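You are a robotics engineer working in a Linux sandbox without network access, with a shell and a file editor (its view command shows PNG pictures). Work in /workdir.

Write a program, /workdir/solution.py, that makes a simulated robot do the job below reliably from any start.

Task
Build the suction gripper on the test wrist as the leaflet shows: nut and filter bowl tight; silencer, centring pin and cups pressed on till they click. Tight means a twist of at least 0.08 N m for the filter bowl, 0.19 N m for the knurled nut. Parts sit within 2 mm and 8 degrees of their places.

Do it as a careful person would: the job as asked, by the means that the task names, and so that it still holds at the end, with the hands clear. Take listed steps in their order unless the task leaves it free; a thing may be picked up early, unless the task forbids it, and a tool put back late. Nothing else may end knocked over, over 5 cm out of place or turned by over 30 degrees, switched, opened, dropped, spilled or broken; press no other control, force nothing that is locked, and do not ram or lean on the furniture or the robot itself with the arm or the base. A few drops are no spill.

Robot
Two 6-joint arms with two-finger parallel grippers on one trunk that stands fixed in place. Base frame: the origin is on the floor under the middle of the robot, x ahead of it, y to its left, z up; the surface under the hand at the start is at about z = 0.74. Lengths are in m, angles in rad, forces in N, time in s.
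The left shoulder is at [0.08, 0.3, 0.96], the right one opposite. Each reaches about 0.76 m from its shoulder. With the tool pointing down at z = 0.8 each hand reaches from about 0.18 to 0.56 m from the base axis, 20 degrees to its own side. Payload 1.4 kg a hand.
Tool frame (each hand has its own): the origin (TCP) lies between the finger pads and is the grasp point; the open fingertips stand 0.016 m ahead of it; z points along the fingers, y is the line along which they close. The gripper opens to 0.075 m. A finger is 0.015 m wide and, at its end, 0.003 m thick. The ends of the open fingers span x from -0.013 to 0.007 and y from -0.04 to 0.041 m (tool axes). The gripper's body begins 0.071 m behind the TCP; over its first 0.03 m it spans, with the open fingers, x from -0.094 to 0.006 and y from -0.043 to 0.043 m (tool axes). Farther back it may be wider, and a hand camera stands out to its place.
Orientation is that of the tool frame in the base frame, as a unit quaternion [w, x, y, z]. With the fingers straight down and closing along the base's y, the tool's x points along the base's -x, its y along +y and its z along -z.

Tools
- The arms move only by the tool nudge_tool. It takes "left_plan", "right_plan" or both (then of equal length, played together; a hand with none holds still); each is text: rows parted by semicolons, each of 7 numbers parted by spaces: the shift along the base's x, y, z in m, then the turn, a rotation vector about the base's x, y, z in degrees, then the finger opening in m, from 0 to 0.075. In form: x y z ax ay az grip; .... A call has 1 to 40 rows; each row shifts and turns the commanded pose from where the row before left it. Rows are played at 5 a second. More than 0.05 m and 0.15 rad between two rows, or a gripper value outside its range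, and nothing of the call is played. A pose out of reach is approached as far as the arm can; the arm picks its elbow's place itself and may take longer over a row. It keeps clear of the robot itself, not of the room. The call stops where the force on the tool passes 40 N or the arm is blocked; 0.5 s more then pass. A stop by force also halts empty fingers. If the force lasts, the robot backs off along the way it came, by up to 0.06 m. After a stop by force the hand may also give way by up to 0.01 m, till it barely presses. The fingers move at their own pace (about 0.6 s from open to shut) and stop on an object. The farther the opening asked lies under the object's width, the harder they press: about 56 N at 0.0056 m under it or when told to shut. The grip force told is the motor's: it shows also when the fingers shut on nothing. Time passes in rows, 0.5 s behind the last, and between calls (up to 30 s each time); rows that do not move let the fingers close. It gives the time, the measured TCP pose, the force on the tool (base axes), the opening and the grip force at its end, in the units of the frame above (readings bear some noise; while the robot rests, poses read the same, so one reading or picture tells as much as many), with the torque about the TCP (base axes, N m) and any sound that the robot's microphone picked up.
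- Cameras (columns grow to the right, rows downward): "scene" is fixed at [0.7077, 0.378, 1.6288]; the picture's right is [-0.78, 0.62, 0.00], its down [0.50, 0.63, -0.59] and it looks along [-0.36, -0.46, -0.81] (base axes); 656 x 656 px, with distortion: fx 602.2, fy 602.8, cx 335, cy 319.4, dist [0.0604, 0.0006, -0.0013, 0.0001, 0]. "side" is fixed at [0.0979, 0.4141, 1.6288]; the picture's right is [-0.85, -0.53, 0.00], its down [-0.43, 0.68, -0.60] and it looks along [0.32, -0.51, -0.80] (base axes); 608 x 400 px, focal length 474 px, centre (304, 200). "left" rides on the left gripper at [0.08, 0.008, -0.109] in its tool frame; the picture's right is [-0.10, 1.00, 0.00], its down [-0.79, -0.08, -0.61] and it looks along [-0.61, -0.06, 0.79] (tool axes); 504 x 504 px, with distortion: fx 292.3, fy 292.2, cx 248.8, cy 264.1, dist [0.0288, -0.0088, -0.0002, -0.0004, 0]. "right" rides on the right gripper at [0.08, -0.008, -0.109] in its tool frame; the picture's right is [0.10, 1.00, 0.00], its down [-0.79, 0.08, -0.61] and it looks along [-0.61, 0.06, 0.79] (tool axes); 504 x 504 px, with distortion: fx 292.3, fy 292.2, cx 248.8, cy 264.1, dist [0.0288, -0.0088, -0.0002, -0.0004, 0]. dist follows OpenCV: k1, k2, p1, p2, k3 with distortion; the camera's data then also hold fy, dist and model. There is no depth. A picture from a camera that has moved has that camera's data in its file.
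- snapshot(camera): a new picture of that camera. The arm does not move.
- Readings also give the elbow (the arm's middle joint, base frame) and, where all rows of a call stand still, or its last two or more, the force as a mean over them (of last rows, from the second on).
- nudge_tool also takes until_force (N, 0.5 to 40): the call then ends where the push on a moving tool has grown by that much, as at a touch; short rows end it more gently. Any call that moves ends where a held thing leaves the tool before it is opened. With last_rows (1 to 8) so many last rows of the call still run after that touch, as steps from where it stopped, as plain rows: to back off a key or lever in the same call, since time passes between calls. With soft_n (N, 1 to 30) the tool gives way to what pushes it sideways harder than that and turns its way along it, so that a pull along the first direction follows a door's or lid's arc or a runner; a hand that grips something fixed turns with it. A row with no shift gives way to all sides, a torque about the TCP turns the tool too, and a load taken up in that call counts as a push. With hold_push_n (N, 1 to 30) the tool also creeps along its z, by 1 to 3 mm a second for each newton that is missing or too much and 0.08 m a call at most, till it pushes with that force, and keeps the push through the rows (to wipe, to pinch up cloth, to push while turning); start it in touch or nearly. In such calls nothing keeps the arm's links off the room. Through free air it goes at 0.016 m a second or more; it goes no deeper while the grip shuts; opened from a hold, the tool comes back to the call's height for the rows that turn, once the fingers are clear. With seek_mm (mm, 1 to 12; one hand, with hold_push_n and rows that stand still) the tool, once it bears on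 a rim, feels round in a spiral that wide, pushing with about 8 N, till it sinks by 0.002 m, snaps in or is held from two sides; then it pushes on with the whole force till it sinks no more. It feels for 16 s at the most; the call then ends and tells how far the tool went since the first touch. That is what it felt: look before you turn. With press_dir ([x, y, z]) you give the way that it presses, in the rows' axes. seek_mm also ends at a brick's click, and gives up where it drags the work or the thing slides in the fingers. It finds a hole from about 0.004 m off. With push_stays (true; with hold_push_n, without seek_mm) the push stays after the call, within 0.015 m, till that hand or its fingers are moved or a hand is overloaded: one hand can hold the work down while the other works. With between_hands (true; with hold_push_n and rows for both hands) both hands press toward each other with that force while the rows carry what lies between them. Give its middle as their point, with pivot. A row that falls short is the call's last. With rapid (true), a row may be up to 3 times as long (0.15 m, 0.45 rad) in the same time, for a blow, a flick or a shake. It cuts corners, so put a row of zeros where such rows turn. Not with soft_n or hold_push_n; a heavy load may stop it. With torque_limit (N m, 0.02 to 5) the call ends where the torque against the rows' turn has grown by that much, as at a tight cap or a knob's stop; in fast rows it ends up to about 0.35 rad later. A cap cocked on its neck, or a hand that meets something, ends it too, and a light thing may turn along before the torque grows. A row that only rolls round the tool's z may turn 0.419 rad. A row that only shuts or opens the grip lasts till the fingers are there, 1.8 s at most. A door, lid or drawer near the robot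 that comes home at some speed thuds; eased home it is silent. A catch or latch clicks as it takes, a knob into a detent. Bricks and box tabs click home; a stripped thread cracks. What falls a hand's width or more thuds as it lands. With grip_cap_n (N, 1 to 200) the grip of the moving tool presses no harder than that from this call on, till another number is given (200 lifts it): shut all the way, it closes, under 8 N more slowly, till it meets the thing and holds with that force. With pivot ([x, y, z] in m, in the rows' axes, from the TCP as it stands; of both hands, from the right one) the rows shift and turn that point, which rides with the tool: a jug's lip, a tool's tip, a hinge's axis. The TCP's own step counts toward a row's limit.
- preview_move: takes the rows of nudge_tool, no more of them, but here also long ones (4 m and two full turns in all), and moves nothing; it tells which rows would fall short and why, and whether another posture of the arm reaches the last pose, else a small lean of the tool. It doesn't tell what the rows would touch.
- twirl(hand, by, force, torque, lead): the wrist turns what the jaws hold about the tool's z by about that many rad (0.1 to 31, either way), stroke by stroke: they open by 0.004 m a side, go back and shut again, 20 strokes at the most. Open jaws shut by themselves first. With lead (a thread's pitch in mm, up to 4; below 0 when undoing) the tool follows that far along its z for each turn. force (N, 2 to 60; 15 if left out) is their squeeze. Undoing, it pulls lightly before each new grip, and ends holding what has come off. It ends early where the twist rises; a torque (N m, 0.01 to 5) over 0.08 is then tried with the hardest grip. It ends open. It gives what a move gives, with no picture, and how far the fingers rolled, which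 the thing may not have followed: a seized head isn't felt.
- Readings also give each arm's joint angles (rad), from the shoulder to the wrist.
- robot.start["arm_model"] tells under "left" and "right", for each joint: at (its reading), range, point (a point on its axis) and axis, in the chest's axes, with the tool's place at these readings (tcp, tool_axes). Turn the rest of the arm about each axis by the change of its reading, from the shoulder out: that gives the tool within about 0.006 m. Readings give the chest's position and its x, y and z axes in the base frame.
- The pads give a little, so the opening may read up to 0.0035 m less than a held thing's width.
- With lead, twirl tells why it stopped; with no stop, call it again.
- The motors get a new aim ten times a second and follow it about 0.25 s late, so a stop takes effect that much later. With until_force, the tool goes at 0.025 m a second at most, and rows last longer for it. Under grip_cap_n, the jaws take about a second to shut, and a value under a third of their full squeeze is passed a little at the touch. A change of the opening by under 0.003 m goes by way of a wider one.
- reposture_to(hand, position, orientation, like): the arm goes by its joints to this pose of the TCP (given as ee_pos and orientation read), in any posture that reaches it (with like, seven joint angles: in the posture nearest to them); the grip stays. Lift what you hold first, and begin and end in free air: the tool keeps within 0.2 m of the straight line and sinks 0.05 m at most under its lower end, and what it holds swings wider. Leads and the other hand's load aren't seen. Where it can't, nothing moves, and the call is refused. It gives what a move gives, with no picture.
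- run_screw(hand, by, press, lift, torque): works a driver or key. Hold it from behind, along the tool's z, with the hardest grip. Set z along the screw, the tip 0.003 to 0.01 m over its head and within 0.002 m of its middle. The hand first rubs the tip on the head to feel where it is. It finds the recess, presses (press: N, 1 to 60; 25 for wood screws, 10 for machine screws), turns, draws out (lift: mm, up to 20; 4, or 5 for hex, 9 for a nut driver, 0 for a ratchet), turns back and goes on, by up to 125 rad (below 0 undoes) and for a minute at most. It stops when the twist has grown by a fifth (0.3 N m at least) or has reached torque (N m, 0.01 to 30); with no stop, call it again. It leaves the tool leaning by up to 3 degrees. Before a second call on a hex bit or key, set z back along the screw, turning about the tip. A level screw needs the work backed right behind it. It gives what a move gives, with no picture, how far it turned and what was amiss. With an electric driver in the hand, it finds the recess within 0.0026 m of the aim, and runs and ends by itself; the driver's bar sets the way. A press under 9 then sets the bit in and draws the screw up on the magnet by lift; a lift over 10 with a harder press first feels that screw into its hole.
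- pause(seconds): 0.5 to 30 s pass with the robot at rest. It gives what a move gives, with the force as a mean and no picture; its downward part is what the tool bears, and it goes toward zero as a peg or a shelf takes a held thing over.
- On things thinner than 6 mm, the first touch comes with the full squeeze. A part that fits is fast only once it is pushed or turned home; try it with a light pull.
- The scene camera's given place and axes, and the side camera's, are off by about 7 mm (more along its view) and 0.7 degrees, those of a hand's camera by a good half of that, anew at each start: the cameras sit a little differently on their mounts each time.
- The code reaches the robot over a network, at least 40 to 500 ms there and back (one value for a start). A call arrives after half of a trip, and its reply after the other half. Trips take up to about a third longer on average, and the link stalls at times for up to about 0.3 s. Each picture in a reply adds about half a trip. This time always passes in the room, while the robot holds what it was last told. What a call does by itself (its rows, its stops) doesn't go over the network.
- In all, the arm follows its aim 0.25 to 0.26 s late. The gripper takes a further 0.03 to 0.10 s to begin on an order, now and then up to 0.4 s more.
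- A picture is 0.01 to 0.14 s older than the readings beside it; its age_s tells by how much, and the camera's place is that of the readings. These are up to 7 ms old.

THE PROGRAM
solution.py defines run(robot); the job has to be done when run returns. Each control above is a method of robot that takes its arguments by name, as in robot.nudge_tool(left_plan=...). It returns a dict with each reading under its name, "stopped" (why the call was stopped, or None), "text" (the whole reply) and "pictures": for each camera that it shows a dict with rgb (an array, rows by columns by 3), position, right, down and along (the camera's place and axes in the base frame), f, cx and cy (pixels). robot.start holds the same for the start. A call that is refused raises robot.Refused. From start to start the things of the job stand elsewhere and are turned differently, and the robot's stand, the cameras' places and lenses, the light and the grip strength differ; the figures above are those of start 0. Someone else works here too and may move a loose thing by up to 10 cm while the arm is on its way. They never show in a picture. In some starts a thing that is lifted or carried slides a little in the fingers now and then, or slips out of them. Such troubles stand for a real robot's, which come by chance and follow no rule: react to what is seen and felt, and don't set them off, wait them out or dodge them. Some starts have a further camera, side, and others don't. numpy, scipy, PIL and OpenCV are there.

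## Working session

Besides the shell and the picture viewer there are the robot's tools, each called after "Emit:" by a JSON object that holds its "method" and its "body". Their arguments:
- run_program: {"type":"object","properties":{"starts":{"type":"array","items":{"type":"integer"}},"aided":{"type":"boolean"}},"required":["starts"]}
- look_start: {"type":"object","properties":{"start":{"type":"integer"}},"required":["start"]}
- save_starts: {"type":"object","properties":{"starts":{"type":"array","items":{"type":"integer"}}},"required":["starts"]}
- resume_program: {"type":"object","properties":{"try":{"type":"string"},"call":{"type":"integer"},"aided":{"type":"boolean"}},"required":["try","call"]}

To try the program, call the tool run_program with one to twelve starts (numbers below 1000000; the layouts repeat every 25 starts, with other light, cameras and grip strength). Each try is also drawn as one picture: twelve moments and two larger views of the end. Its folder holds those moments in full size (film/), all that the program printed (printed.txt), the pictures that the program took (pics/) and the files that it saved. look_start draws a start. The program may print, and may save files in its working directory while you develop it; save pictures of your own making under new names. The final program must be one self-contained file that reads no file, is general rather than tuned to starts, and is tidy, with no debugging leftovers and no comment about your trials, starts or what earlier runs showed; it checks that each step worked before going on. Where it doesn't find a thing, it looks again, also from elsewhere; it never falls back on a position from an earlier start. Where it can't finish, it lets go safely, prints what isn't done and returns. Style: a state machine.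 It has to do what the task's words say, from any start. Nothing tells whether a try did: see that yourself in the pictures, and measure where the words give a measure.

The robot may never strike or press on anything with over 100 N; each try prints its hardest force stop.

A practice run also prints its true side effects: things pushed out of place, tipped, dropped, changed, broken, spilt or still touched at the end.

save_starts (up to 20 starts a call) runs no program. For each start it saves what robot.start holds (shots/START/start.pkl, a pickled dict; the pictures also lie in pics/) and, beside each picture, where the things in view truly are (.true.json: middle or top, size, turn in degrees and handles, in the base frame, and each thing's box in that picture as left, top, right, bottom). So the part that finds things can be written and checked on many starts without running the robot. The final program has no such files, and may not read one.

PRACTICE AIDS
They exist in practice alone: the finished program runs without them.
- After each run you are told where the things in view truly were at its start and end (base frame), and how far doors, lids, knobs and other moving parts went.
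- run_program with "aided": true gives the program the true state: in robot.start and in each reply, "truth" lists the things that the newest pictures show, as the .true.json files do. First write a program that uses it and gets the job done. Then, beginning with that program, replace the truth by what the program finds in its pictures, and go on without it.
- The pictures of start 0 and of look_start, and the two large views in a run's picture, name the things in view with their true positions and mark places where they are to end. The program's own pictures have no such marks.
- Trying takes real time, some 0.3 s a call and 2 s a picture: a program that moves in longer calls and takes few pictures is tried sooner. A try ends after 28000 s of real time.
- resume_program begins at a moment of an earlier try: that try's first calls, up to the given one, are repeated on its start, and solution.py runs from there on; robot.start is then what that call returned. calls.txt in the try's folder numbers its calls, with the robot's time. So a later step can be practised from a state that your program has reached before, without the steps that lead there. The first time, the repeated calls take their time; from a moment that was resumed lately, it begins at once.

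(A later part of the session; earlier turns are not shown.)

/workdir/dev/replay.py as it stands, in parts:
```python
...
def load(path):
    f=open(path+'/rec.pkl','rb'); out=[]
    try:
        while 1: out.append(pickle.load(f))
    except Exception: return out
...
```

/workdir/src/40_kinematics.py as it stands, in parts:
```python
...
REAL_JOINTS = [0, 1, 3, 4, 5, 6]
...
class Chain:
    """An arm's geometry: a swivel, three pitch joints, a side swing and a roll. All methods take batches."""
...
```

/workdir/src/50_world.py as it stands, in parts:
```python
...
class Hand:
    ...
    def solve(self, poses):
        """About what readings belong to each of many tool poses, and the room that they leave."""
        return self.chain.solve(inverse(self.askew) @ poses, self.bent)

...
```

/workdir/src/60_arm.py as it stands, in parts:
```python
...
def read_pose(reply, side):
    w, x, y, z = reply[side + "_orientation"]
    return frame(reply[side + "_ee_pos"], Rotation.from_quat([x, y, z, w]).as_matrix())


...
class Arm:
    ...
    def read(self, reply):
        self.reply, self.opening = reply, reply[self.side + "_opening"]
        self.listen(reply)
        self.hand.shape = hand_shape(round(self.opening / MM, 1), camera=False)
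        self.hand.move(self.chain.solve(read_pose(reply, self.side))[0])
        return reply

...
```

View /workdir/runs/024_start34/film.png

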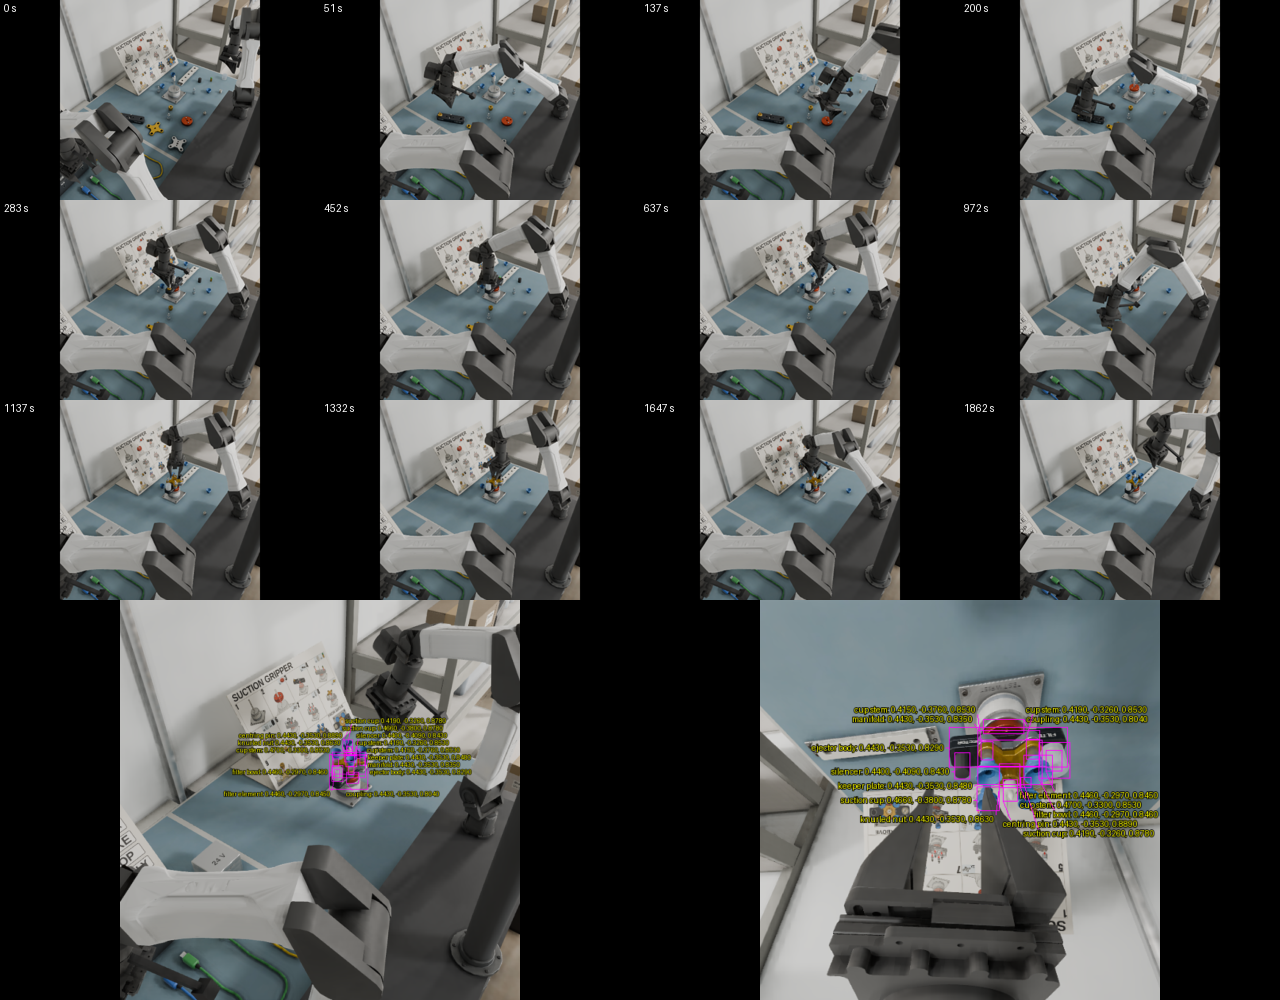

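```bash
cd /workdir && for s in 46 42 34 38 45 33 41 47; do d=runs/024_start$s; echo $s $(ls $d/pics | wc -l) $(stat -c %y $(ls -tr $d/pics/* | head -1) | cut -c12-19) $(stat -c %y $(ls -t $d/pics/* | head -1)| cut -c12-19) $(du -sh $d | cut -f1); done; df -h /workdir | tail -1; sed -n '/^52[0-9] /,/^541 /p' runs/024_start46/log.txt | cut -c1-190 | tail -32
```

```text
46 356 00:00:00 00:00:00 188M
42 424 00:00:00 00:00:00 225M
34 496 00:00:00 00:00:00 261M
38 618 00:00:00 00:00:00 327M
45 598 00:00:00 00:00:00 316M
33 572 00:00:00 00:00:00 305M
41 598 00:00:00 00:00:00 320M
47 870 00:00:00 00:00:00 464M
/dev/vda        252G  7.2G   74G   9% /
521 1080.7     inch trim 5 r lag [3, -31, 12, -25, -9, -9] F [3.8, 0.6, -0.4] T [0.02, 0.07, 0.07] op 24.0/50  
522 1082.5     inch trim 5 r lag [4, 14, 4, -17, 13, 9] F [-0.8, 0.8, 0.8] T [-0.03, 0.06, -0.06] op 24.0/50  
523 1084.3     inch trim 5 r lag [3, -29, 4, -17, 7, 9] F [4.0, 2.3, -0.6] T [0.0, 0.04, -0.07] op 24.0/50  
524 1086.4     inch enter 7 r lag [3, 28, 2, -8, 6, 2] F [-6.2, -0.5, 4.1] T [0.0, 0.01, -0.06] op 24.0/50  
525 1086.4   look nut:+0.55/115/0 wris:+0.55/255/0 7/7 true [0.494, -0.202, 0.894] [0.883, 0.906] yaw 134.0 tilt 1 err [-0.6  0.7  0.3]
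525 1086.4 * nut enter? True [  1.2   1.1 144.3   0.1   0.3   0.5] [-6.2, -0.5, 4.1] 
526 1092.6     wiggle past 19 r lag [-1, 20, 8, 39, 5, 2] F [-0.1, -0.3, 1.5] T [0.04, 0.0, 0.04] op 24.0/50  
527 1092.6   look nut:+0.55/118/0 wris:+0.53/311/1 8/8 true [0.493, -0.203, 0.884] [0.872, 0.896] yaw 134.0 tilt 2 err [-0.7  0.6 -0.2]
527 1092.6 * nut enter? True [ -0.2  -0.1 133.8  -0.4   1.6   0.4] [-0.1, -0.3, 1.5] 
528 1096.4     follow lower 6 r lag [-10, -28, 16, -16, -17, -13] F [5.9, 0.7, -0.1] T [0.02, 0.11, 0.07] op 24.0/51  
529 1096.4   look nut:+0.56/121/0 wris:+0.53/314/0 8/8 true [0.492, -0.203, 0.876] [0.865, 0.888] yaw 134.0 tilt 1 err [-0.1  0.3  0.1]
529 1096.4 * nut lower True [ -0.2  -0.3 126.1  -0.3   0.    0.2] [5.9, 0.7, -0.1] 
530 1099.7     follow lower 5 r lag [5, 21, 16, -14, 11, -8] F [0.0, -0.1, 4.0] T [-0.06, 0.08, 0.02] op 24.0/50  
531 1099.7   look nut:+0.50/96/0 wris:+0.54/331/0 8/8 true [0.493, -0.203, 0.871] [0.86, 0.882] yaw 134.0 tilt 0 err [-0.7  0.6 -0.4]
531 1099.7 * nut lower True [  0.3  -0.1 120.5  -0.3  -0.5   0.1] [0.0, -0.1, 4.0] 
532 1103.1     follow press_home 5 r lag [6, 30, -5, 28, 14, -7] F [-6.4, -1.5, 1.4] T [-0.08, -0.25, 0.04] op 24.0/51  
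533 1103.1   look nut:+0.51/99/0 wris:+0.54/338/0 8/8 true [0.493, -0.203, 0.871] [0.86, 0.882] yaw 134.0 tilt 0 err [-0.8  0.6 -0.4]
533 1103.1 * nut press_home True [  0.3  -0.1 120.5  -0.4  -0.3   0.1] [-6.4, -1.5, 1.4] 
534 1106.0     relax let_go 3 r lag [-1, -10, -8, -1, -4, 1] F [-1.7, -1.0, -2.4] T [-0.03, -0.16, 0.0] op 24.0/50  
535 1107.2     set_grip let_go 1 r lag [-1, -10, -8, -2, -3, 1] F [-1.5, -0.6, -1.0] T [0.0, -0.02, 0.01] op 29.9/0  
536 1109.3     follow lift 7 r lag [3, -28, -21, 20, 6, 5] F [-0.7, 0.3, -3.2] T [-0.03, -0.08, -0.01] op 29.9/0  
537 1109.3   look nut:+0.49/139/0 wris:+0.65/184/0 7/7 true [0.493, -0.203, 0.871] [0.86, 0.882] yaw 134.0 tilt 0 err [-1.1  0.8 -0.6]
537 1109.3 ===== check True [  0.   -0.  120.4   0.1   0.1   0. ]
537 1109.3 ===== TROUBLE a place is out of reach
538 1112.4     relax recover 3 r lag [-1, -4, -9, 3, -3, 2] F [1.8, 1.0, -0.3] T [0.0, 0.03, -0.01] op 29.9/0  
539 1114.6     follow lift 7 r lag [2, -21, -25, 22, 5, 5] F [-0.1, 0.1, -3.4] T [0.02, -0.08, -0.09] op 29.9/0  
539 1114.6 ===== choose screw  
539 1114.6 ===== TROUBLE a place is out of reach
540 1116.1     relax recover 3 r lag [0, -4, -4, -1, -2, 2] F [1.4, 0.3, -0.9] T [0.0, 0.02, 0.03] op 29.9/0  
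540 1116.1 ===== choose screw  
540 1116.1 ===== TROUBLE a place is out of reach
541 1117.7     relax recover 3 r lag [-2, -2, -7, 2, -4, 0] F [0.4, 0.7, 0.1] T [-0.04, 0.03, -0.01] op 29.9/0  
```

```bash
cd /workdir && awk '$1>=318 && $1<=362' runs/024_start42/log.txt | cut -c1-170; grep "=====" runs/024_start42/log.txt | tail -12 | cut -c1-120
```

```text
318 758.1   look sile:+0.71/115/2 wris:+0.57/449/0 8/8 true [0.49, -0.059, 0.843] [0.829, 0.857] yaw 43.0 tilt 0 err [-0.8 -0.9  1.5]
319 762.3     follow travel_to 8 r lag [0, -43, 0, -3, 19, 16] F [-0.7, -1.4, -2.3] T [0.0, -0.08, -0.07] op 0.0/43  
320 762.3   look sile:+0.61/116/2 wris:+0.69/489/0 9/9 true [0.49, -0.059, 0.843] [0.829, 0.857] yaw 43.0 tilt 0 err [-0.1 -0.5  0.8]
320 762.3 ===== check True [ 0.   0.  89.   0.  -0.5  0. ]
320 762.3 ===== choose approach mani home cost 1.8 right psi 25 [0.39, 0.022, 0.74]
321 767.8     follow travel_to 13 r lag [-2, 7, 33, -34, 22, 13] F [-0.4, 0.4, 2.5] T [-0.13, 0.05, -0.06] op 56.1/0  
322 767.8   look mani:+0.68/352/0 wris:+0.53/324/3 5/5 true [0.391, 0.022, 0.746] [0.74, 0.752] yaw 170.0 tilt 0 err [-0.9 -0.3 -0.3]
323 771.2     follow take 5 r lag [-3, 8, 35, -32, 1, -11] F [2.0, -0.6, 2.6] T [-0.01, 0.07, 0.07] op 56.1/0  
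324 771.2   look mani:+0.61/323/0 wris:+0.48/316/1 4/4 true [0.391, 0.022, 0.746] [0.74, 0.752] yaw 170.0 tilt 0 err [-0.9 -0.3 -0.3]
325 775.0     follow take 6 r lag [10, 12, 30, -25, 1, -11] F [0.1, 0.3, 2.9] T [-0.05, 0.08, 0.04] op 56.1/0  
326 777.0     inch trim 5 r lag [9, 9, 31, -30, 0, 13] F [-0.7, -0.6, 3.7] T [-0.07, 0.17, 0.0] op 56.1/0  
327 779.0     inch trim 5 r lag [9, 4, 12, -13, 1, 8] F [-3.8, -3.5, 1.5] T [0.05, -0.04, -0.03] op 56.1/0  
328 779.0   look mani:+0.56/312/1 wris:+0.44/276/6 3/3 true [0.391, 0.022, 0.746] [0.74, 0.752] yaw 170.0 tilt 0 err [-0.9 -0.3 -0.3]
329 782.0     relax grip 3 r lag [8, -14, 17, -17, 15, 0] F [-0.9, -0.2, 0.6] T [0.0, -0.02, -0.04] op 56.1/0  
330 783.9     set_grip relax 1 r lag [8, -13, 17, -17, 15, 2] F [0.1, -0.8, 1.6] T [-0.11, 0.02, 0.02] op 43.1/57  
331 786.2     follow lift 7 r lag [9, -48, 0, -2, 22, 5] F [-0.6, -0.1, -3.5] T [0.0, -0.04, -0.09] op 42.0/49  
332 786.2   look mani:+0.60/242/11 wris:+0.47/301/1 3/5 body:-0.25/65/7 coup:-0.32/39/2 true [0.394, 0.026, 0.775] [0.762, 0.788] yaw 171.0 tilt 11 err [-1.1 -0.7  0.1]
332 786.2 # slid mani [-1.8 -0.1  1.4 -0.3 -9.9 -0.7] True
332 786.2 ===== carry mani aside cost 2.2 right psi 15
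333 792.3     follow travel_to 7 r lag [-3, -47, 32, -14, -10, -17] F [3.8, 3.6, -3.1] T [0.04, 0.02, 0.06] op 42.0/48  
334 792.3   look mani:+0.57/242/0 wris:+0.59/296/0 2/3 body:-0.28/30/0 true [0.3, -0.003, 0.77] [0.764, 0.777] yaw 150.0 tilt 1 err [-0.7 -0.7  0.2]
335 795.9     follow set_down 6 r lag [-3, 1, 31, -35, -14, -11] F [1.3, -0.1, 1.2] T [-0.01, 0.08, 0.07] op 42.0/49  
336 795.9   look mani:+0.57/242/0 wris:+0.55/231/1 2/2 true [0.302, -0.001, 0.751] [0.744, 0.757] yaw 150.0 tilt 1 err [-0.2 -0.9 -0.9]
337 799.5     follow set_down 7 r lag [7, 15, 33, -47, -15, 11] F [-0.4, 0.4, 6.1] T [-0.26, 0.06, -0.09] op 42.0/49  
338 799.5   look mani:+0.57/242/0 wris:+0.57/221/0 2/2 true [0.303, -0.001, 0.747] [0.74, 0.754] yaw 150.0 tilt 1 err [-0.7 -0.5 -0.7]
339 802.3     relax let_go 3 r lag [6, -17, 21, -25, 2, -2] F [0.1, 0.3, 0.9] T [-0.08, -0.03, -0.01] op 42.0/49  
340 803.6     set_grip let_go 1 r lag [5, -17, 21, -25, 2, -3] F [-0.3, -0.3, -0.1] T [-0.05, 0.02, -0.01] op 47.9/0  
341 806.0     follow lift 7 r lag [9, -42, 6, -4, 10, 5] F [-0.2, 0.3, -3.4] T [0.04, -0.11, -0.06] op 47.9/0  
342 806.0   look mani:+0.69/327/0 wris:+0.61/317/0 2/3 body:-0.33/48/6 true [0.303, -0.001, 0.746] [0.74, 0.752] yaw 150.0 tilt 0 err [-0.3 -0.6 -0.3]
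342 806.0 ===== choose approach mani home cost 1.7 right psi 25 [0.303, -0.002, 0.74]
343 809.2     follow travel_to 4 r lag [12, -34, 31, -36, 14, 6] F [1.9, 4.0, -1.6] T [-0.08, 0.02, -0.06] op 55.8/0  
344 809.2   look mani:+0.63/352/0 wris:+0.58/331/1 5/5 true [0.303, -0.001, 0.746] [0.74, 0.752] yaw 150.0 tilt 0 err [-0.3 -0.5 -0.3]
345 812.5     follow take 5 r lag [4, 6, 26, -27, -9, -10] F [0.3, -0.5, 1.8] T [-0.07, 0.06, 0.05] op 55.8/0  
346 812.5   look mani:+0.61/319/2 wris:+0.53/254/7 3/4 body:-0.43/46/3 true [0.303, -0.001, 0.746] [0.74, 0.752] yaw 150.0 tilt 0 err [-0.2 -0.5 -0.3]
347 816.0     follow take 5 r lag [17, 6, 30, -32, 17, 8] F [-0.1, 0.1, 2.6] T [-0.08, 0.02, -0.05] op 55.8/0  
348 816.0   look mani:+0.57/311/1 wris:+0.49/204/12 3/4 body:-0.64/35/0 true [0.303, -0.001, 0.746] [0.74, 0.752] yaw 150.0 tilt 0 err [-0.2 -0.5 -0.4]
349 818.9     relax grip 3 r lag [9, -13, 16, -22, 7, -4] F [-0.3, -0.7, -0.3] T [0.0, -0.03, -0.01] op 55.8/0  
350 820.7     set_grip relax 1 r lag [9, -12, 17, -23, 6, -1] F [-1.0, -0.6, 2.0] T [-0.14, -0.07, -0.05] op 43.2/56  
351 823.1     follow lift 7 r lag [13, -46, 5, -11, 16, 5] F [-0.8, -0.3, -3.1] T [0.01, -0.11, -0.06] op 41.8/49  
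352 823.1   look mani:+0.57/242/9 wris:+0.56/311/2 5/5 true [0.305, 0.002, 0.774] [0.762, 0.786] yaw 150.0 tilt 10 err [-0.6 -1.1  0.2]
352 823.1 # slid mani [-1.2 -0.   1.7  0.  -9.  -0.3] True
352 823.1 ===== carry mani aside cost 2.2 right psi 15
353 828.0     follow travel_to 4 r lag [-1, 3, -5, 6, -12, 8] F [-3.0, -5.2, 0.1] T [0.05, 0.04, -0.02] op 41.8/49  
354 828.0   look mani:+0.57/242/0 wris:+0.57/318/2 2/3 body:-0.47/42/5 true [0.304, -0.004, 0.77] [0.763, 0.777] yaw 150.0 tilt 1 err [-0.8 -0.7 -0.3]
355 831.5     follow set_down 6 r lag [-4, 2, 28, -28, -13, 8] F [-0.2, -1.5, 1.2] T [0.0, 0.05, -0.01] op 41.8/49  
356 831.5   look mani:+0.57/241/0 wris:+0.55/245/2 2/2 true [0.304, -0.002, 0.752] [0.745, 0.758] yaw 150.0 tilt 1 err [ 0.3 -0.4 -0.9]
357 835.2     follow set_down 7 r lag [-2, 13, 31, -39, -10, -5] F [0.3, 0.3, 4.7] T [-0.24, 0.07, 0.02] op 41.8/49  
358 835.2   look mani:+0.58/241/0 wris:+0.53/230/0 2/2 true [0.304, -0.002, 0.746] [0.74, 0.753] yaw 150.0 tilt 1 err [-0.3 -1.   0.1]
359 838.1     relax let_go 3 r lag [4, -16, 18, -14, 2, -3] F [-0.5, -1.1, 0.2] T [0.02, -0.03, 0.03] op 41.8/48  
360 839.7     set_grip let_go 1 r lag [3, -16, 18, -14, 2, -3] F [-0.9, -1.6, 0.1] T [0.05, 0.02, -0.01] op 48.0/0  
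361 842.1     follow lift 7 r lag [9, -39, 0, -2, 11, 4] F [-0.7, 0.2, -3.9] T [0.01, -0.05, -0.08] op 48.0/0  
362 842.1   look mani:+0.65/317/0 wris:+0.61/310/0 4/4 true [0.304, -0.002, 0.746] [0.74, 0.752] yaw 150.0 tilt 0 err [-0.4 -1.  -0.3]
362 842.1 ===== choose approach mani home cost 1.7 right psi 25 [0.304, -0.003, 0.74]
523 1130.3 ===== carry mani aside cost 2.2 right psi 15
533 1148.4 ===== choose approach mani home cost 1.7 right psi 25 [0.302, -0.004, 0.74]
543 1165.7 ===== carry mani aside cost 2.2 right psi 15
553 1184.1 ===== choose approach mani home cost 1.7 right psi 25 [0.306, 0.0, 0.74]
565 1205.3 ===== carry mani aside cost 2.2 right psi 18
575 1224.1 ===== choose approach mani home cost 1.7 right psi 25 [0.301, -0.004, 0.74]
585 1241.7 ===== carry mani aside cost 2.2 right psi 18
595 1260.5 ===== choose approach mani home cost 1.7 right psi 25 [0.303, -0.001, 0.74]
605 1277.5 ===== carry mani aside cost 2.2 right psi 15
615 1295.9 ===== choose None  
615 1295.9 ===== TROUBLE abandon
616 1301.9 ===== finish 6
```

```bash
cd /workdir && grep -E "=====|# slid|# forget" runs/024_start45/log.txt | cut -c1-110 | sed 's/=====//' | awk '$1>=60 && $1<=100 || $1>=450 && $1<=540 || $1>=676'; awk '$1>=680 && $1<=722' runs/024_start45/log.txt | cut -c1-170
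```

```text
71 157.6  carry coup aside cost 2.9 left psi 14
74 166.9  TROUBLE stopped in row 9 (left hand): the held thing left the tool; the commanded pose is now t
75 168.2 # forget coup [0.541, 0.245, 0.8] True
76 170.5  choose g  
76 170.5  survey ['coupling']
80 175.9  choose approach coup aside cost 3.2 left psi 14 [0.562, 0.289, 0.739]
92 202.1  carry coup aside cost 2.9 left psi 14
450 923.2  check True [ 0.   0.  89.   0.1 -0.3 -0. ]
450 923.2  choose approach mani aside cost 2.8 left psi 14 [0.505, 0.18, 0.739]
464 950.6 # slid mani [-2.   0.1 -0.8 -0.  -0.   0.3] True
464 950.6  carry mani aside cost 2.6 left psi 16
474 968.6  choose approach mani home cost 2.1 right psi 25 [0.353, 0.174, 0.739]
481 987.5  TROUBLE the hand doesn't get down to the manifold
483 991.8  choose approach mani aside cost 2.7 left psi 10 [0.353, 0.174, 0.739]
494 1016.0 # slid mani [-3.4  0.8 -5.2  0.2  1.1  0. ] True
494 1016.0  carry mani aside cost 2.6 left psi 11
496 1020.3 # slid mani [-1.5 -0.5  2.2 -0.3 -1.3 -0.9] True
504 1032.9  choose approach mani aside cost 2.7 left psi 10 [0.355, 0.177, 0.739]
513 1049.7  TROUBLE the hand doesn't get down to the manifold
515 1054.6  choose approach mani home cost 2.9 left psi 29 [0.364, 0.174, 0.739]
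525 1075.5  carry mani home cost 1.0 left psi 29
688 1392.3 # slid plat [-6.3  0.9 -3.1 -1.5  1.8  0. ] True
688 1392.3  carry plat aside cost 2.3 left psi 13
690 1397.1 # slid plat [-1.2 -0.6  2.2  1.3 -2.  -0.8] True
698 1410.6  choose approach plat home cost 1.7 right psi 20 [0.397, 0.133, 0.739]
705 1427.4  TROUBLE the hand doesn't get down to the keeper plate
707 1431.5  choose approach plat aside cost 2.4 left psi 10 [0.397, 0.133, 0.739]
719 1458.0  TROUBLE stopped in row 7 (left hand): the held thing left the tool; the commanded pose is now
720 1459.3 # forget plat [0.419, 0.122, 0.781] True
721 1461.5  choose g  
721 1461.5  survey ['keeper plate']
725 1466.9  choose approach plat home cost 1.8 right psi 20 [0.424, 0.119, 0.739]
732 1485.5  TROUBLE the hand doesn't get down to the keeper plate
734 1489.7  choose approach plat home cost 1.8 right psi 20 [0.424, 0.119, 0.739]
737 1493.1  TROUBLE the right arm fell short
739 1496.6  choose approach plat home cost 1.8 right psi 20 [0.424, 0.119, 0.739]
745 1505.6  TROUBLE the hand doesn't get down to the keeper plate
747 1509.7  choose approach plat aside cost 2.9 left psi 10 [0.424, 0.119, 0.739]
758 1534.8  carry plat aside cost 2.3 left psi 10
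768 1553.2  choose approach plat aside cost 2.4 left psi 10 [0.389, 0.138, 0.739]
778 1569.2 # slid plat [-5.9  0.7 -1.2 -1.3  1.7  0.4] True
778 1569.2  carry plat aside cost 2.3 left psi 12
788 1587.0  choose approach plat aside cost 2.5 left psi 20 [0.4, 0.133, 0.739]
798 1603.5  carry plat aside cost 2.3 left psi 21
808 1619.3  choose approach plat aside cost 2.4 left psi 10 [0.39, 0.134, 0.739]
818 1636.0 # slid plat [-5.1  0.1  0.2 -0.   0.2 -0.5] True
818 1636.0  carry plat aside cost 2.3 left psi 10
828 1651.3  choose approach plat aside cost 2.8 left psi 10 [0.415, 0.124, 0.739]
838 1670.7  carry plat aside cost 2.3 left psi 10
848 1688.6  choose approach plat aside cost 2.4 left psi 10 [0.393, 0.137, 0.739]
861 1711.4 # slid plat [-8.8  0.1  0.1  0.1 -0.1 -1.5] True
861 1711.4  carry plat aside cost 2.3 left psi 11
871 1727.7  choose approach plat aside cost 2.4 left psi 10 [0.395, 0.134, 0.739]
883 1748.7 # slid plat [-6.8  0.8 -2.2 -1.4  1.6  0.3] True
883 1748.7  carry plat aside cost 2.3 left psi 12
885 1753.2 # slid plat [-0.9 -0.6  1.7  1.  -1.7 -0.6] True
893 1766.6  choose None  
893 1766.6  TROUBLE abandon
894 1771.1  finish 11
680 1381.1     follow take 6 l lag [-15, 21, 13, -14, -15, 5] F [0.1, -0.9, 1.8] T [0.04, 0.08, -0.05] op 56.3/0  
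681 1382.8     inch trim 5 l lag [-14, 19, 21, -14, -13, -27] F [2.8, 0.5, 5.5] T [0.11, 0.03, 0.14] op 56.3/0  
682 1384.6     inch trim 5 l lag [-14, 19, 26, -16, 15, -26] F [3.2, -2.0, 5.3] T [0.06, 0.0, 0.06] op 56.3/0  
683 1386.3     inch trim 5 l lag [-14, 21, 27, -12, 15, -35] F [4.8, -1.8, 7.2] T [0.05, 0.05, 0.21] op 56.3/0  
684 1386.3   look plat:+0.61/297/2  1/1 true [0.466, 0.312, 0.744] [0.74, 0.748] yaw -97.0 tilt 0 err [-2.8  2.3 -1.4]
685 1388.3     relax grip 3 l lag [-6, 1, -11, -3, 3, -4] F [-3.9, -0.4, -0.1] T [-0.02, -0.05, 0.04] op 56.2/0  
686 1390.2     set_grip relax 1 l lag [-7, 1, -11, -3, 1, -7] F [-1.5, 0.1, 0.7] T [-0.02, 0.05, 0.0] op 41.0/57  
687 1392.3     follow lift 7 l lag [-10, -34, -20, 11, 0, -14] F [-0.8, 0.1, -3.8] T [0.03, -0.1, 0.01] op 41.0/57  
688 1392.3   look plat:-0.15/236/14  0/1 true [0.491, 0.312, 0.781] [0.776, 0.787] yaw -97.0 tilt 2 err [-11.6   3.5  -2.3]
688 1392.3 # slid plat [-6.3  0.9 -3.1 -1.5  1.8  0. ] True
688 1392.3 ===== carry plat aside cost 2.3 left psi 13
689 1397.1     follow travel_to 9 l lag [7, -33, 18, -20, -5, 11] F [5.7, -1.7, -2.8] T [0.05, 0.03, -0.05] op 41.0/57  
690 1397.1   look plat:+0.51/230/7 wris:+0.59/161/0 4/4 true [0.389, 0.136, 0.767] [0.76, 0.774] yaw -121.0 tilt 3 err [-1.7  2.2 -0.8]
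690 1397.1 # slid plat [-1.2 -0.6  2.2  1.3 -2.  -0.8] True
691 1399.8     follow set_down 5 l lag [5, 17, -21, -13, 11, 6] F [-4.8, 3.6, 1.7] T [-0.03, 0.07, -0.08] op 41.0/57  
692 1399.8   look plat:+0.54/229/0 wris:+0.62/180/1 4/4 true [0.408, 0.127, 0.761] [0.755, 0.767] yaw -121.0 tilt 4 err [-2.2  2.2 -0.6]
693 1405.0     follow set_down 18 l lag [2, 24, 33, -20, 5, -19] F [3.5, -1.6, 9.0] T [0.12, 0.29, 0.05] op 41.0/57  
694 1405.0   look plat:+0.58/229/0 wris:-0.53/61/0 3/4 true [0.393, 0.134, 0.745] [0.74, 0.749] yaw -121.0 tilt 1 err [-2.6  2.  -0.7]
695 1407.3     relax let_go 3 l lag [-2, -3, -9, 0, 2, -7] F [-2.4, 1.8, 0.4] T [0.0, 0.0, 0.04] op 41.0/57  
696 1408.5     set_grip let_go 1 l lag [-1, -5, 1, -5, 4, -4] F [-3.2, 1.8, -0.2] T [-0.02, -0.04, 0.0] op 47.9/0  
697 1410.6     follow lift 7 l lag [-9, -35, -6, 6, -7, -14] F [-0.2, -0.6, -3.3] T [-0.04, -0.09, 0.09] op 47.9/0  
698 1410.6   look plat:+0.63/347/1 wris:+0.63/301/2 4/4 true [0.398, 0.131, 0.744] [0.74, 0.748] yaw -121.0 tilt 0 err [-1.   1.8 -1.3]
698 1410.6 ===== choose approach plat home cost 1.7 right psi 20 [0.397, 0.133, 0.739]
699 1415.1     follow travel_to 13 l lag [-14, -15, 11, 16, 1, 7] F [4.3, 0.9, 0.8] T [0.03, -0.06, -0.05] op 47.9/0  
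700 1422.1     follow travel_to 26 r lag [-2, -10, 42, -44, -9, -4] F [-6.5, -8.8, 0.2] T [0.06, -0.03, -0.01] op 56.2/0  
701 1422.1   look plat:+0.66/348/1  1/1 true [0.398, 0.131, 0.744] [0.74, 0.748] yaw -121.0 tilt 0 err [-0.9  1.8 -1.3]
702 1424.2     follow take 4 r lag [8, -7, 70, -71, 7, 11] F [-0.3, 0.5, 2.8] T [-0.09, 0.0, -0.04] op 56.2/0  
703 1424.2   look plat:+0.63/342/4  1/1 true [0.398, 0.131, 0.744] [0.74, 0.748] yaw -121.0 tilt 0 err [-1.   1.8 -1.3]
704 1427.4     follow take 9 r lag [7, -4, 62, -62, 8, 10] F [0.5, 0.6, 2.6] T [-0.05, 0.02, -0.05] op 56.2/0  
705 1427.4   look plat:+0.67/304/1  1/1 true [0.398, 0.131, 0.744] [0.74, 0.748] yaw -121.0 tilt 0 err [-0.9  1.9 -1.4]
705 1427.4 ===== TROUBLE the hand doesn't get down to the keeper plate
706 1429.3     relax recover 3 r lag [2, -18, 50, -54, 1, -1] F [-4.8, -7.8, 0.7] T [0.02, 0.0, 0.01] op 56.2/0  
707 1431.5     follow lift 7 r lag [4, -63, 43, -45, 4, 5] F [-0.9, -1.7, -2.7] T [0.07, -0.05, -0.02] op 56.2/0  
707 1431.5 ===== choose approach plat aside cost 2.4 left psi 10 [0.397, 0.133, 0.739]
708 1440.2     follow travel_to 27 r lag [3, -34, 25, -13, -20, -15] F [3.9, -1.3, 2.2] T [-0.01, -0.07, 0.06] op 56.2/0  
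709 1443.6     follow travel_to 13 l lag [6, 11, -1, -25, -10, -15] F [-4.3, 3.2, 0.4] T [0.07, 0.03, 0.07] op 56.0/0  
710 1443.6   look plat:+0.61/347/0 wris:+0.61/280/1 4/4 true [0.398, 0.131, 0.744] [0.74, 0.748] yaw -121.0 tilt 0 err [-0.9  1.8 -1.4]
711 1446.5     follow take 6 l lag [7, 12, 33, -30, 5, 6] F [1.2, 1.2, 3.0] T [0.01, 0.06, -0.05] op 56.0/0  
712 1446.5   look plat:+0.65/308/0 wris:+0.56/163/0 4/4 true [0.398, 0.131, 0.744] [0.74, 0.748] yaw -121.0 tilt 0 err [-0.9  1.8 -1.4]
713 1449.7     follow take 7 l lag [4, 20, 17, -20, 5, -14] F [-0.5, 0.2, 2.9] T [0.0, 0.06, 0.03] op 56.0/0  
714 1449.7   look plat:+0.64/305/0 wris:+0.53/59/0 3/3 true [0.398, 0.131, 0.744] [0.74, 0.748] yaw -121.0 tilt 0 err [-0.9  1.7 -1.5]
715 1451.8     relax grip 3 l lag [-2, -3, -9, -7, -4, -5] F [-2.7, 1.0, 0.1] T [0.0, 0.01, 0.0] op 56.0/0  
716 1453.5     set_grip relax 1 l lag [-2, -2, -9, -7, -4, -5] F [-1.9, 0.8, 0.4] T [0.01, 0.0, 0.06] op 41.2/57  
719 1458.0     follow lift 7 l lag [0, 0, 0, 0, 0, 0] F [0.0, 1.2, 0.5] T [0.04, 0.01, 0.02] op 0.2/40  
719 1458.0 ===== TROUBLE stopped in row 7 (left hand): the held thing left the tool; the commanded pose is now the measured one
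720 1459.3     relax recover 3 l lag [-2, -3, -14, -3, -3, -2] F [-3.1, 1.5, -1.1] T [0.0, 0.0, -0.01] op 0.2/40  
720 1459.3 # forget plat [0.419, 0.122, 0.781] True
721 1461.5     follow lift 7 l lag [-4, -31, -15, 9, -6, -6] F [0.2, -0.2, -3.6] T [-0.02, -0.05, 0.03] op 0.2/41  
721 1461.5 ===== choose g  
721 1461.5 ===== survey ['keeper plate']
722 1463.2     follow travel_to 5 l lag [9, -17, 3, 19, 10, 17] F [5.0, -3.0, 0.1] T [-0.1, -0.05, -0.05] op 0.2/40  
```

```bash
cd /workdir && cat src/40_kinematics.py dev/replay.py; cat core.py
```

```text
# ---------------------------------------------------------------- kinematics

REAL_JOINTS = [0, 1, 3, 4, 5, 6]
MIDDLE = np.array([0, 0, 0, 0, np.pi / 2, 0])
TOOL_DOWN = np.array([0, 0.46, 1.64, 1.04, np.pi / 2, 0])
JOINT_ROOM = 0.07
HAND_BALLS = np.array([(77, 0, -127, 30), (-40, 0, -40, 80)]) * MM
TRUNK_CORNER, POST_RADIUS = np.array([0.104, 0.125, -0.104]), 0.064


def turn_about(axis, angles):
    """Rotation matrices about x (0), y (1) or z (2), one for each angle."""
    matrix = np.zeros(np.shape(angles) + (3, 3))
    a, b = (axis + 1) % 3, (axis + 2) % 3
    matrix[..., axis, axis] = 1
    matrix[..., a, a] = matrix[..., b, b] = np.cos(angles)
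    matrix[..., b, a] = np.sin(angles)
    matrix[..., a, b] = -matrix[..., b, a]
    return matrix


class Chain:
    """An arm's geometry: a swivel, three pitch joints, a side swing and a roll. All methods take batches."""

    def __init__(self, start, side):
        model = start["arm_model"][side]
        chest = frame(start["chest position"], np.array(start["chest axes"], float).T)
        mirror = np.sign(-model["axis"][0][2]) ** np.array([1, 0, 0, 0, 1, 1])
        at = (np.array(model["at"])[REAL_JOINTS] - MIDDLE) * mirror + MIDDLE
        points = apply(chest, np.array(model["point"])[REAL_JOINTS])
        axes = unit(np.array(model["axis"])[REAL_JOINTS] @ chest[:3, :3].T)
        tool = chest @ frame(model["tcp"], np.array(model["tool_axes"]).T)
        self.limits = np.sort((np.array(model["range"])[REAL_JOINTS].T - MIDDLE) * mirror + MIDDLE, axis=0).T
        self.root = np.r_[points[0, :2], points[1, 2]]
        self.offset = np.linalg.norm(points[1] - self.root)
        wrist = points[4] + axes[4] * ((points[5] - points[4]) @ axes[4])
        links = np.diff(np.vstack([points[1:4], wrist]), axis=0)
        self.lengths = np.linalg.norm(links, axis=1)
        level = links @ turn_about(2, -at[0])
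        self.bends = wrap(np.arctan2(level[:, 0], level[:, 2]) - np.cumsum(at[1:4])) * (1, 1, 0)
        self.wrist = apply(inverse(tool), wrist) * (1, 0, 1)

    def forward(self, joints):
        """Tool pose, and a point on and the direction of each joint's axis."""
        swivel = turn_about(2, -joints[..., 0])
        pitches = np.cumsum(joints[..., 1:4], -1) + self.bends
        points = [np.broadcast_to(self.root, swivel[..., 0].shape), self.root + self.offset * swivel[..., 0]]
        for k, length in enumerate(self.lengths):
            pitch = pitches[..., k, None]
            points.append(points[-1] + length * (np.sin(pitch) * swivel[..., 0] + np.cos(pitch) * UP))
        pitched = swivel @ turn_about(1, pitches[..., 2])
        axes = pitched @ turn_about(0, np.pi / 2 - joints[..., 4]) @ turn_about(2, -joints[..., 5])
        pose = np.zeros(axes.shape[:-2] + (4, 4))
        pose[..., :3, :3], pose[..., :3, 3], pose[..., 3, 3] = axes, points[-1] - axes @ self.wrist, 1
        directions = [-swivel[..., 2]] + [swivel[..., 1]] * 3 + [-pitched[..., 0], -axes[..., 2]]
        return pose, np.stack(points + points[-1:], -2), np.stack(directions, -2)

    def pose(self, joints):
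        return self.forward(joints)[0]

    def rates(self, joints, point=None):
        """Shift of the point (the TCP if none) and turn of the tool for each joint, in base axes: (6, 6)."""
        pose, points, directions = self.forward(joints)
        return np.c_[np.cross(directions, (pose[:3, 3] if point is None else point) - points), directions].T

    def trunk_gap(self, joints):
        """How far the hand stays from the trunk's slab and from the posts that the arms stand on."""
        pose = self.pose(joints)
        balls = HAND_BALLS[:, :3] @ np.swapaxes(pose[..., :3, :3], -1, -2) + pose[..., None, :3, 3]
        balls[..., 1] = np.abs(balls[..., 1])
        balls -= np.abs(self.root)
        beyond = balls - TRUNK_CORNER
        slab = np.linalg.norm(np.maximum(beyond, 0), axis=-1) + np.minimum(beyond.max(-1), 0)
        return (np.minimum(slab, np.hypot(balls[..., 0], balls[..., 1]) - POST_RADIUS) - HAND_BALLS[:, 3]).min(-1)

    def room(self, joints):
        """What is left (rad, or its like) before a joint's limit or the trunk stops the arm."""
        room = np.minimum(joints - self.limits[:, 0], self.limits[:, 1] - joints).min(-1)
        return np.minimum(room, JOINT_ROOM + 5 * self.trunk_gap(joints))

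    def solve(self, pose, offsets=0.0):
        """Joints, less offsets, for a tool pose, and the room that they leave, also to a straight elbow."""
        axes = pose[..., :3, :3]
        wrist = pose[..., :3, 3] + axes @ self.wrist - self.root
        swivel = -np.arctan2(wrist[..., 1], wrist[..., 0])
        axes = turn_about(2, swivel) @ axes
        swing = np.arccos(np.clip(-axes[..., 1, 2], -1, 1))
        pitch = np.arctan2(axes[..., 0, 2], axes[..., 2, 2]) % (2 * np.pi)
        roll = np.arctan2(-(rest := np.swapaxes(turn_about(1, pitch) @ turn_about(0, np.pi / 2 - swing), -1, -2)
                            @ axes)[..., 1, 0], rest[..., 0, 0])
        upper, lower, last = self.lengths
        out = np.hypot(wrist[..., 0], wrist[..., 1]) - self.offset - last * np.sin(pitch)
        up = wrist[..., 2] - last * np.cos(pitch)
        stretch = (out ** 2 + up ** 2 - upper ** 2 - lower ** 2) / (2 * upper * lower)
        bend = np.arccos(np.clip(stretch, -1, 1))
        shoulder = np.arctan2(out, up) - np.arctan2(lower * np.sin(bend), upper + lower * np.cos(bend))
        sums = np.stack([shoulder, shoulder + bend, pitch], -1) - self.bends
        joints = np.concatenate([swivel[..., None], np.diff(sums, prepend=0), np.stack([swing, roll], -1)], -1)
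        joints = joints - offsets
        return joints, np.minimum(self.room(joints), 0.5 * (bend - 0.3) - np.maximum(stretch - 1, 0))
import pickle,sys,os
def load(path):
    f=open(path+'/rec.pkl','rb'); out=[]
    try:
        while 1: out.append(pickle.load(f))
    except Exception: return out
class End(BaseException): pass
class Replay:
    replay=True
    class Refused(Exception): pass
    def __init__(s,path,upto=10**9):
        s.calls=load(path); s.start=s.calls[0][2]; s.n=0; s.time=0; s.truth=s.start.get('truth'); s.upto=upto
    def __getattr__(s,name):
        def call(**k):
            if s.n+1>=min(len(s.calls),s.upto+1): raise End('end')
            if s.calls[s.n+1][0]!=name: raise End(f'diverged at {s.n+1}')
            s.n+=1; r=s.calls[s.n][2]; s.time=r.get('time',s.time); s.truth=r.get('truth',s.truth); return r
        return call
import glob as _g, pickle, json, sys, time
for _f in sorted(_g.glob('/workdir/src/[0-9]*.py')): exec(compile(open(_f).read(),_f,'exec'),globals())
np.set_printoptions(precision=3,suppress=True,linewidth=170)
def draw(pic,pose,bodies,screens=(),im=None,k=3,col=(0,255,0)):
    if im is None: im=cv2.resize(pic.rgb[...,::-1],None,fx=k,fy=k,interpolation=cv2.INTER_CUBIC)
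    P,T,W=visible_edges(pic,pose,bodies,screens)
    for u in pic.project(apply(pose,P[W>0])): cv2.circle(im,tuple(np.round(((u+.5)*k-.5)*8).astype(int)),6,col,-1,cv2.LINE_AA,3)
    return im
def crop(im,uv,w,k=3):
    return cv2.getRectSubPix(im,(2*w*k,2*w*k),(float(round(uv[0]*k))+.5,float(round(uv[1]*k))+.5))[::-1,::-1].copy()
```

```bash
cd /workdir && export OMP_NUM_THREADS=1 OPENBLAS_NUM_THREADS=1 && cat > dev/jr.py <<'E'
exec(open('/workdir/core.py').read()); exec(open('/workdir/dev/replay.py').read())
C=load(sys.argv[1]); side=sys.argv[2]; ch=Chain(C[0][2],side)
print('lengths',ch.lengths,ch.bends,ch.limits[2])
for n in range(int(sys.argv[3]),int(sys.argv[4])+1):
    name,k,r=C[n]
    if name=='snapshot': continue
    q,room=ch.solve(read_pose(r,side)); J=np.array(r[side+'_joint angles'])[REAL_JOINTS]
    p=k.get(side+'_plan'); s=np.array([[float(v) for v in x.split()] for x in p.split(';')]).sum(0)[:6] if p else ''
    print(n,name[:5],np.array(r[side+'_ee_pos']),q,((J-q)*1000).round()[1:4],'%.2f'%room,s if isinstance(s,str) else (s*(1000,1000,1000,1,1,1)).round(1))
E
python dev/jr.py runs/024_start45 left 676 697; python dev/jr.py runs/024_start45 right 700 707
```

```text
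lengths [0.264 0.252 0.074] [ 0.   -0.24  0.  ] [0.035 3.054]
676 nudge [0.487 0.31  0.805] [-0.014  0.761  1.467  0.76   1.538 -0.223] [-2.  3. -3.] 0.46 [ 155.9  -94.2 -179.6   -0.    14.3  -32.9]
678 nudge [0.468 0.314 0.77 ] [-0.02   0.795  1.564  0.669  1.546 -0.233] [-1.  0. -1.] 0.51 [-28.8  12.9 -40.    1.5   4.1   1.1]
680 nudge [0.468 0.313 0.755] [-0.02   0.825  1.574  0.63   1.543 -0.217] [ 1. -1.  2.] 0.52 [ -2.7  -5.4 -15.2  -1.8   0.5   2. ]
681 nudge [0.467 0.313 0.754] [-0.021  0.827  1.575  0.631  1.541 -0.222] [-0.  1. -1.] 0.52 [-2.6  1.5 -1.4  0.2  0.3 -2.1]
682 nudge [0.467 0.314 0.754] [-0.021  0.827  1.574  0.632  1.545 -0.222] [-1.  2. -2.] 0.52 [-2.2  5.3 -0.7  1.8  0.3  0.2]
683 nudge [0.467 0.314 0.754] [-0.021  0.825  1.578  0.629  1.545 -0.223] [ 1. -2.  1.] 0.52 [-1.8  0.3 -0.9  0.   0.3 -0.5]
685 nudge [0.473 0.313 0.757] [-0.02   0.828  1.558  0.631  1.541 -0.223] [-1.  1. -1.] 0.51 [23.4 -6.9 17.9 -1.  -3.7  1.1]
686 nudge [0.474 0.313 0.758] [-0.019  0.828  1.557  0.631  1.544 -0.22 ] [-1.  2. -1.] 0.51 [0. 0. 0. 0. 0. 0.]
687 nudge [0.489 0.315 0.794] [-0.021  0.78   1.478  0.721  1.545 -0.222] [ 0. -0. -0.] 0.47 [21.1  3.5 54.2  0.2 -3.9 -0.2]
689 nudge [0.391 0.143 0.779] [ 0.433  0.608  1.855  0.521  1.506 -0.175] [-1.  0.  1.] 0.66 [-106.2 -181.5  -25.9   -3.1    1.4  -23.4]
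691 nudge [0.409 0.134 0.774] [ 0.451  0.662  1.787  0.507  1.547 -0.169] [ 1. -3.  3.] 0.62 [ 23.6  -7.9 -15.7   2.7  -1.8  -0.2]
693 nudge [0.394 0.141 0.758] [ 0.455  0.683  1.829  0.49   1.552 -0.171] [ 1. -2.  0.] 0.64 [-34.1  17.5 -28.    2.7   5.   -1.6]
695 nudge [0.4   0.139 0.76 ] [ 0.453  0.684  1.813  0.488  1.551 -0.169] [ 2. -1.  2.] 0.64 [22.5 -9.7 19.7 -2.  -3.2  1.1]
696 nudge [0.403 0.138 0.762] [ 0.452  0.685  1.803  0.492  1.549 -0.172] [ 1.  2. -2.] 0.63 [0. 0. 0. 0. 0. 0.]
697 nudge [0.422 0.13  0.803] [ 0.449  0.624  1.715  0.593  1.549 -0.175] [ 1.  1. -1.] 0.59 [23.7 -8.  54.1 -2.3 -3.7 -0.2]
lengths [0.264 0.252 0.074] [ 0.   -0.24  0.  ] [0.035 3.054]
700 nudge [0.39  0.141 0.799] [-0.913  1.071  0.934  0.745  1.649  0.102] [ 1. -2.  2.] 0.20 [  52.6  547.8 -183.9    1.9    2.    80. ]
702 nudge [0.395 0.145 0.788] [-0.91   1.083  0.964  0.672  1.652  0.102] [ 3. -4.  3.] 0.21 [  5.7  -0.1 -19.6   1.7  -0.4   0.5]
704 nudge [0.397 0.149 0.774] [-0.911  1.103  0.987  0.608  1.652  0.102] [ 0. -3.  1.] 0.22 [  1.7   4.  -13.1   0.8  -0.6   0.1]
706 nudge [0.404 0.159 0.787] [-0.913  1.101  0.947  0.609  1.649  0.103] [-1.  4. -2.] 0.20 [ 7.7 14.8 23.8  2.4 -2.2 -0.4]
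707 nudge [0.407 0.164 0.816] [-0.913  1.089  0.858  0.7    1.649  0.104] [-0.  1.  0.] 0.16 [ 8.3  9.1 55.   2.4 -1.9  0.3]
```

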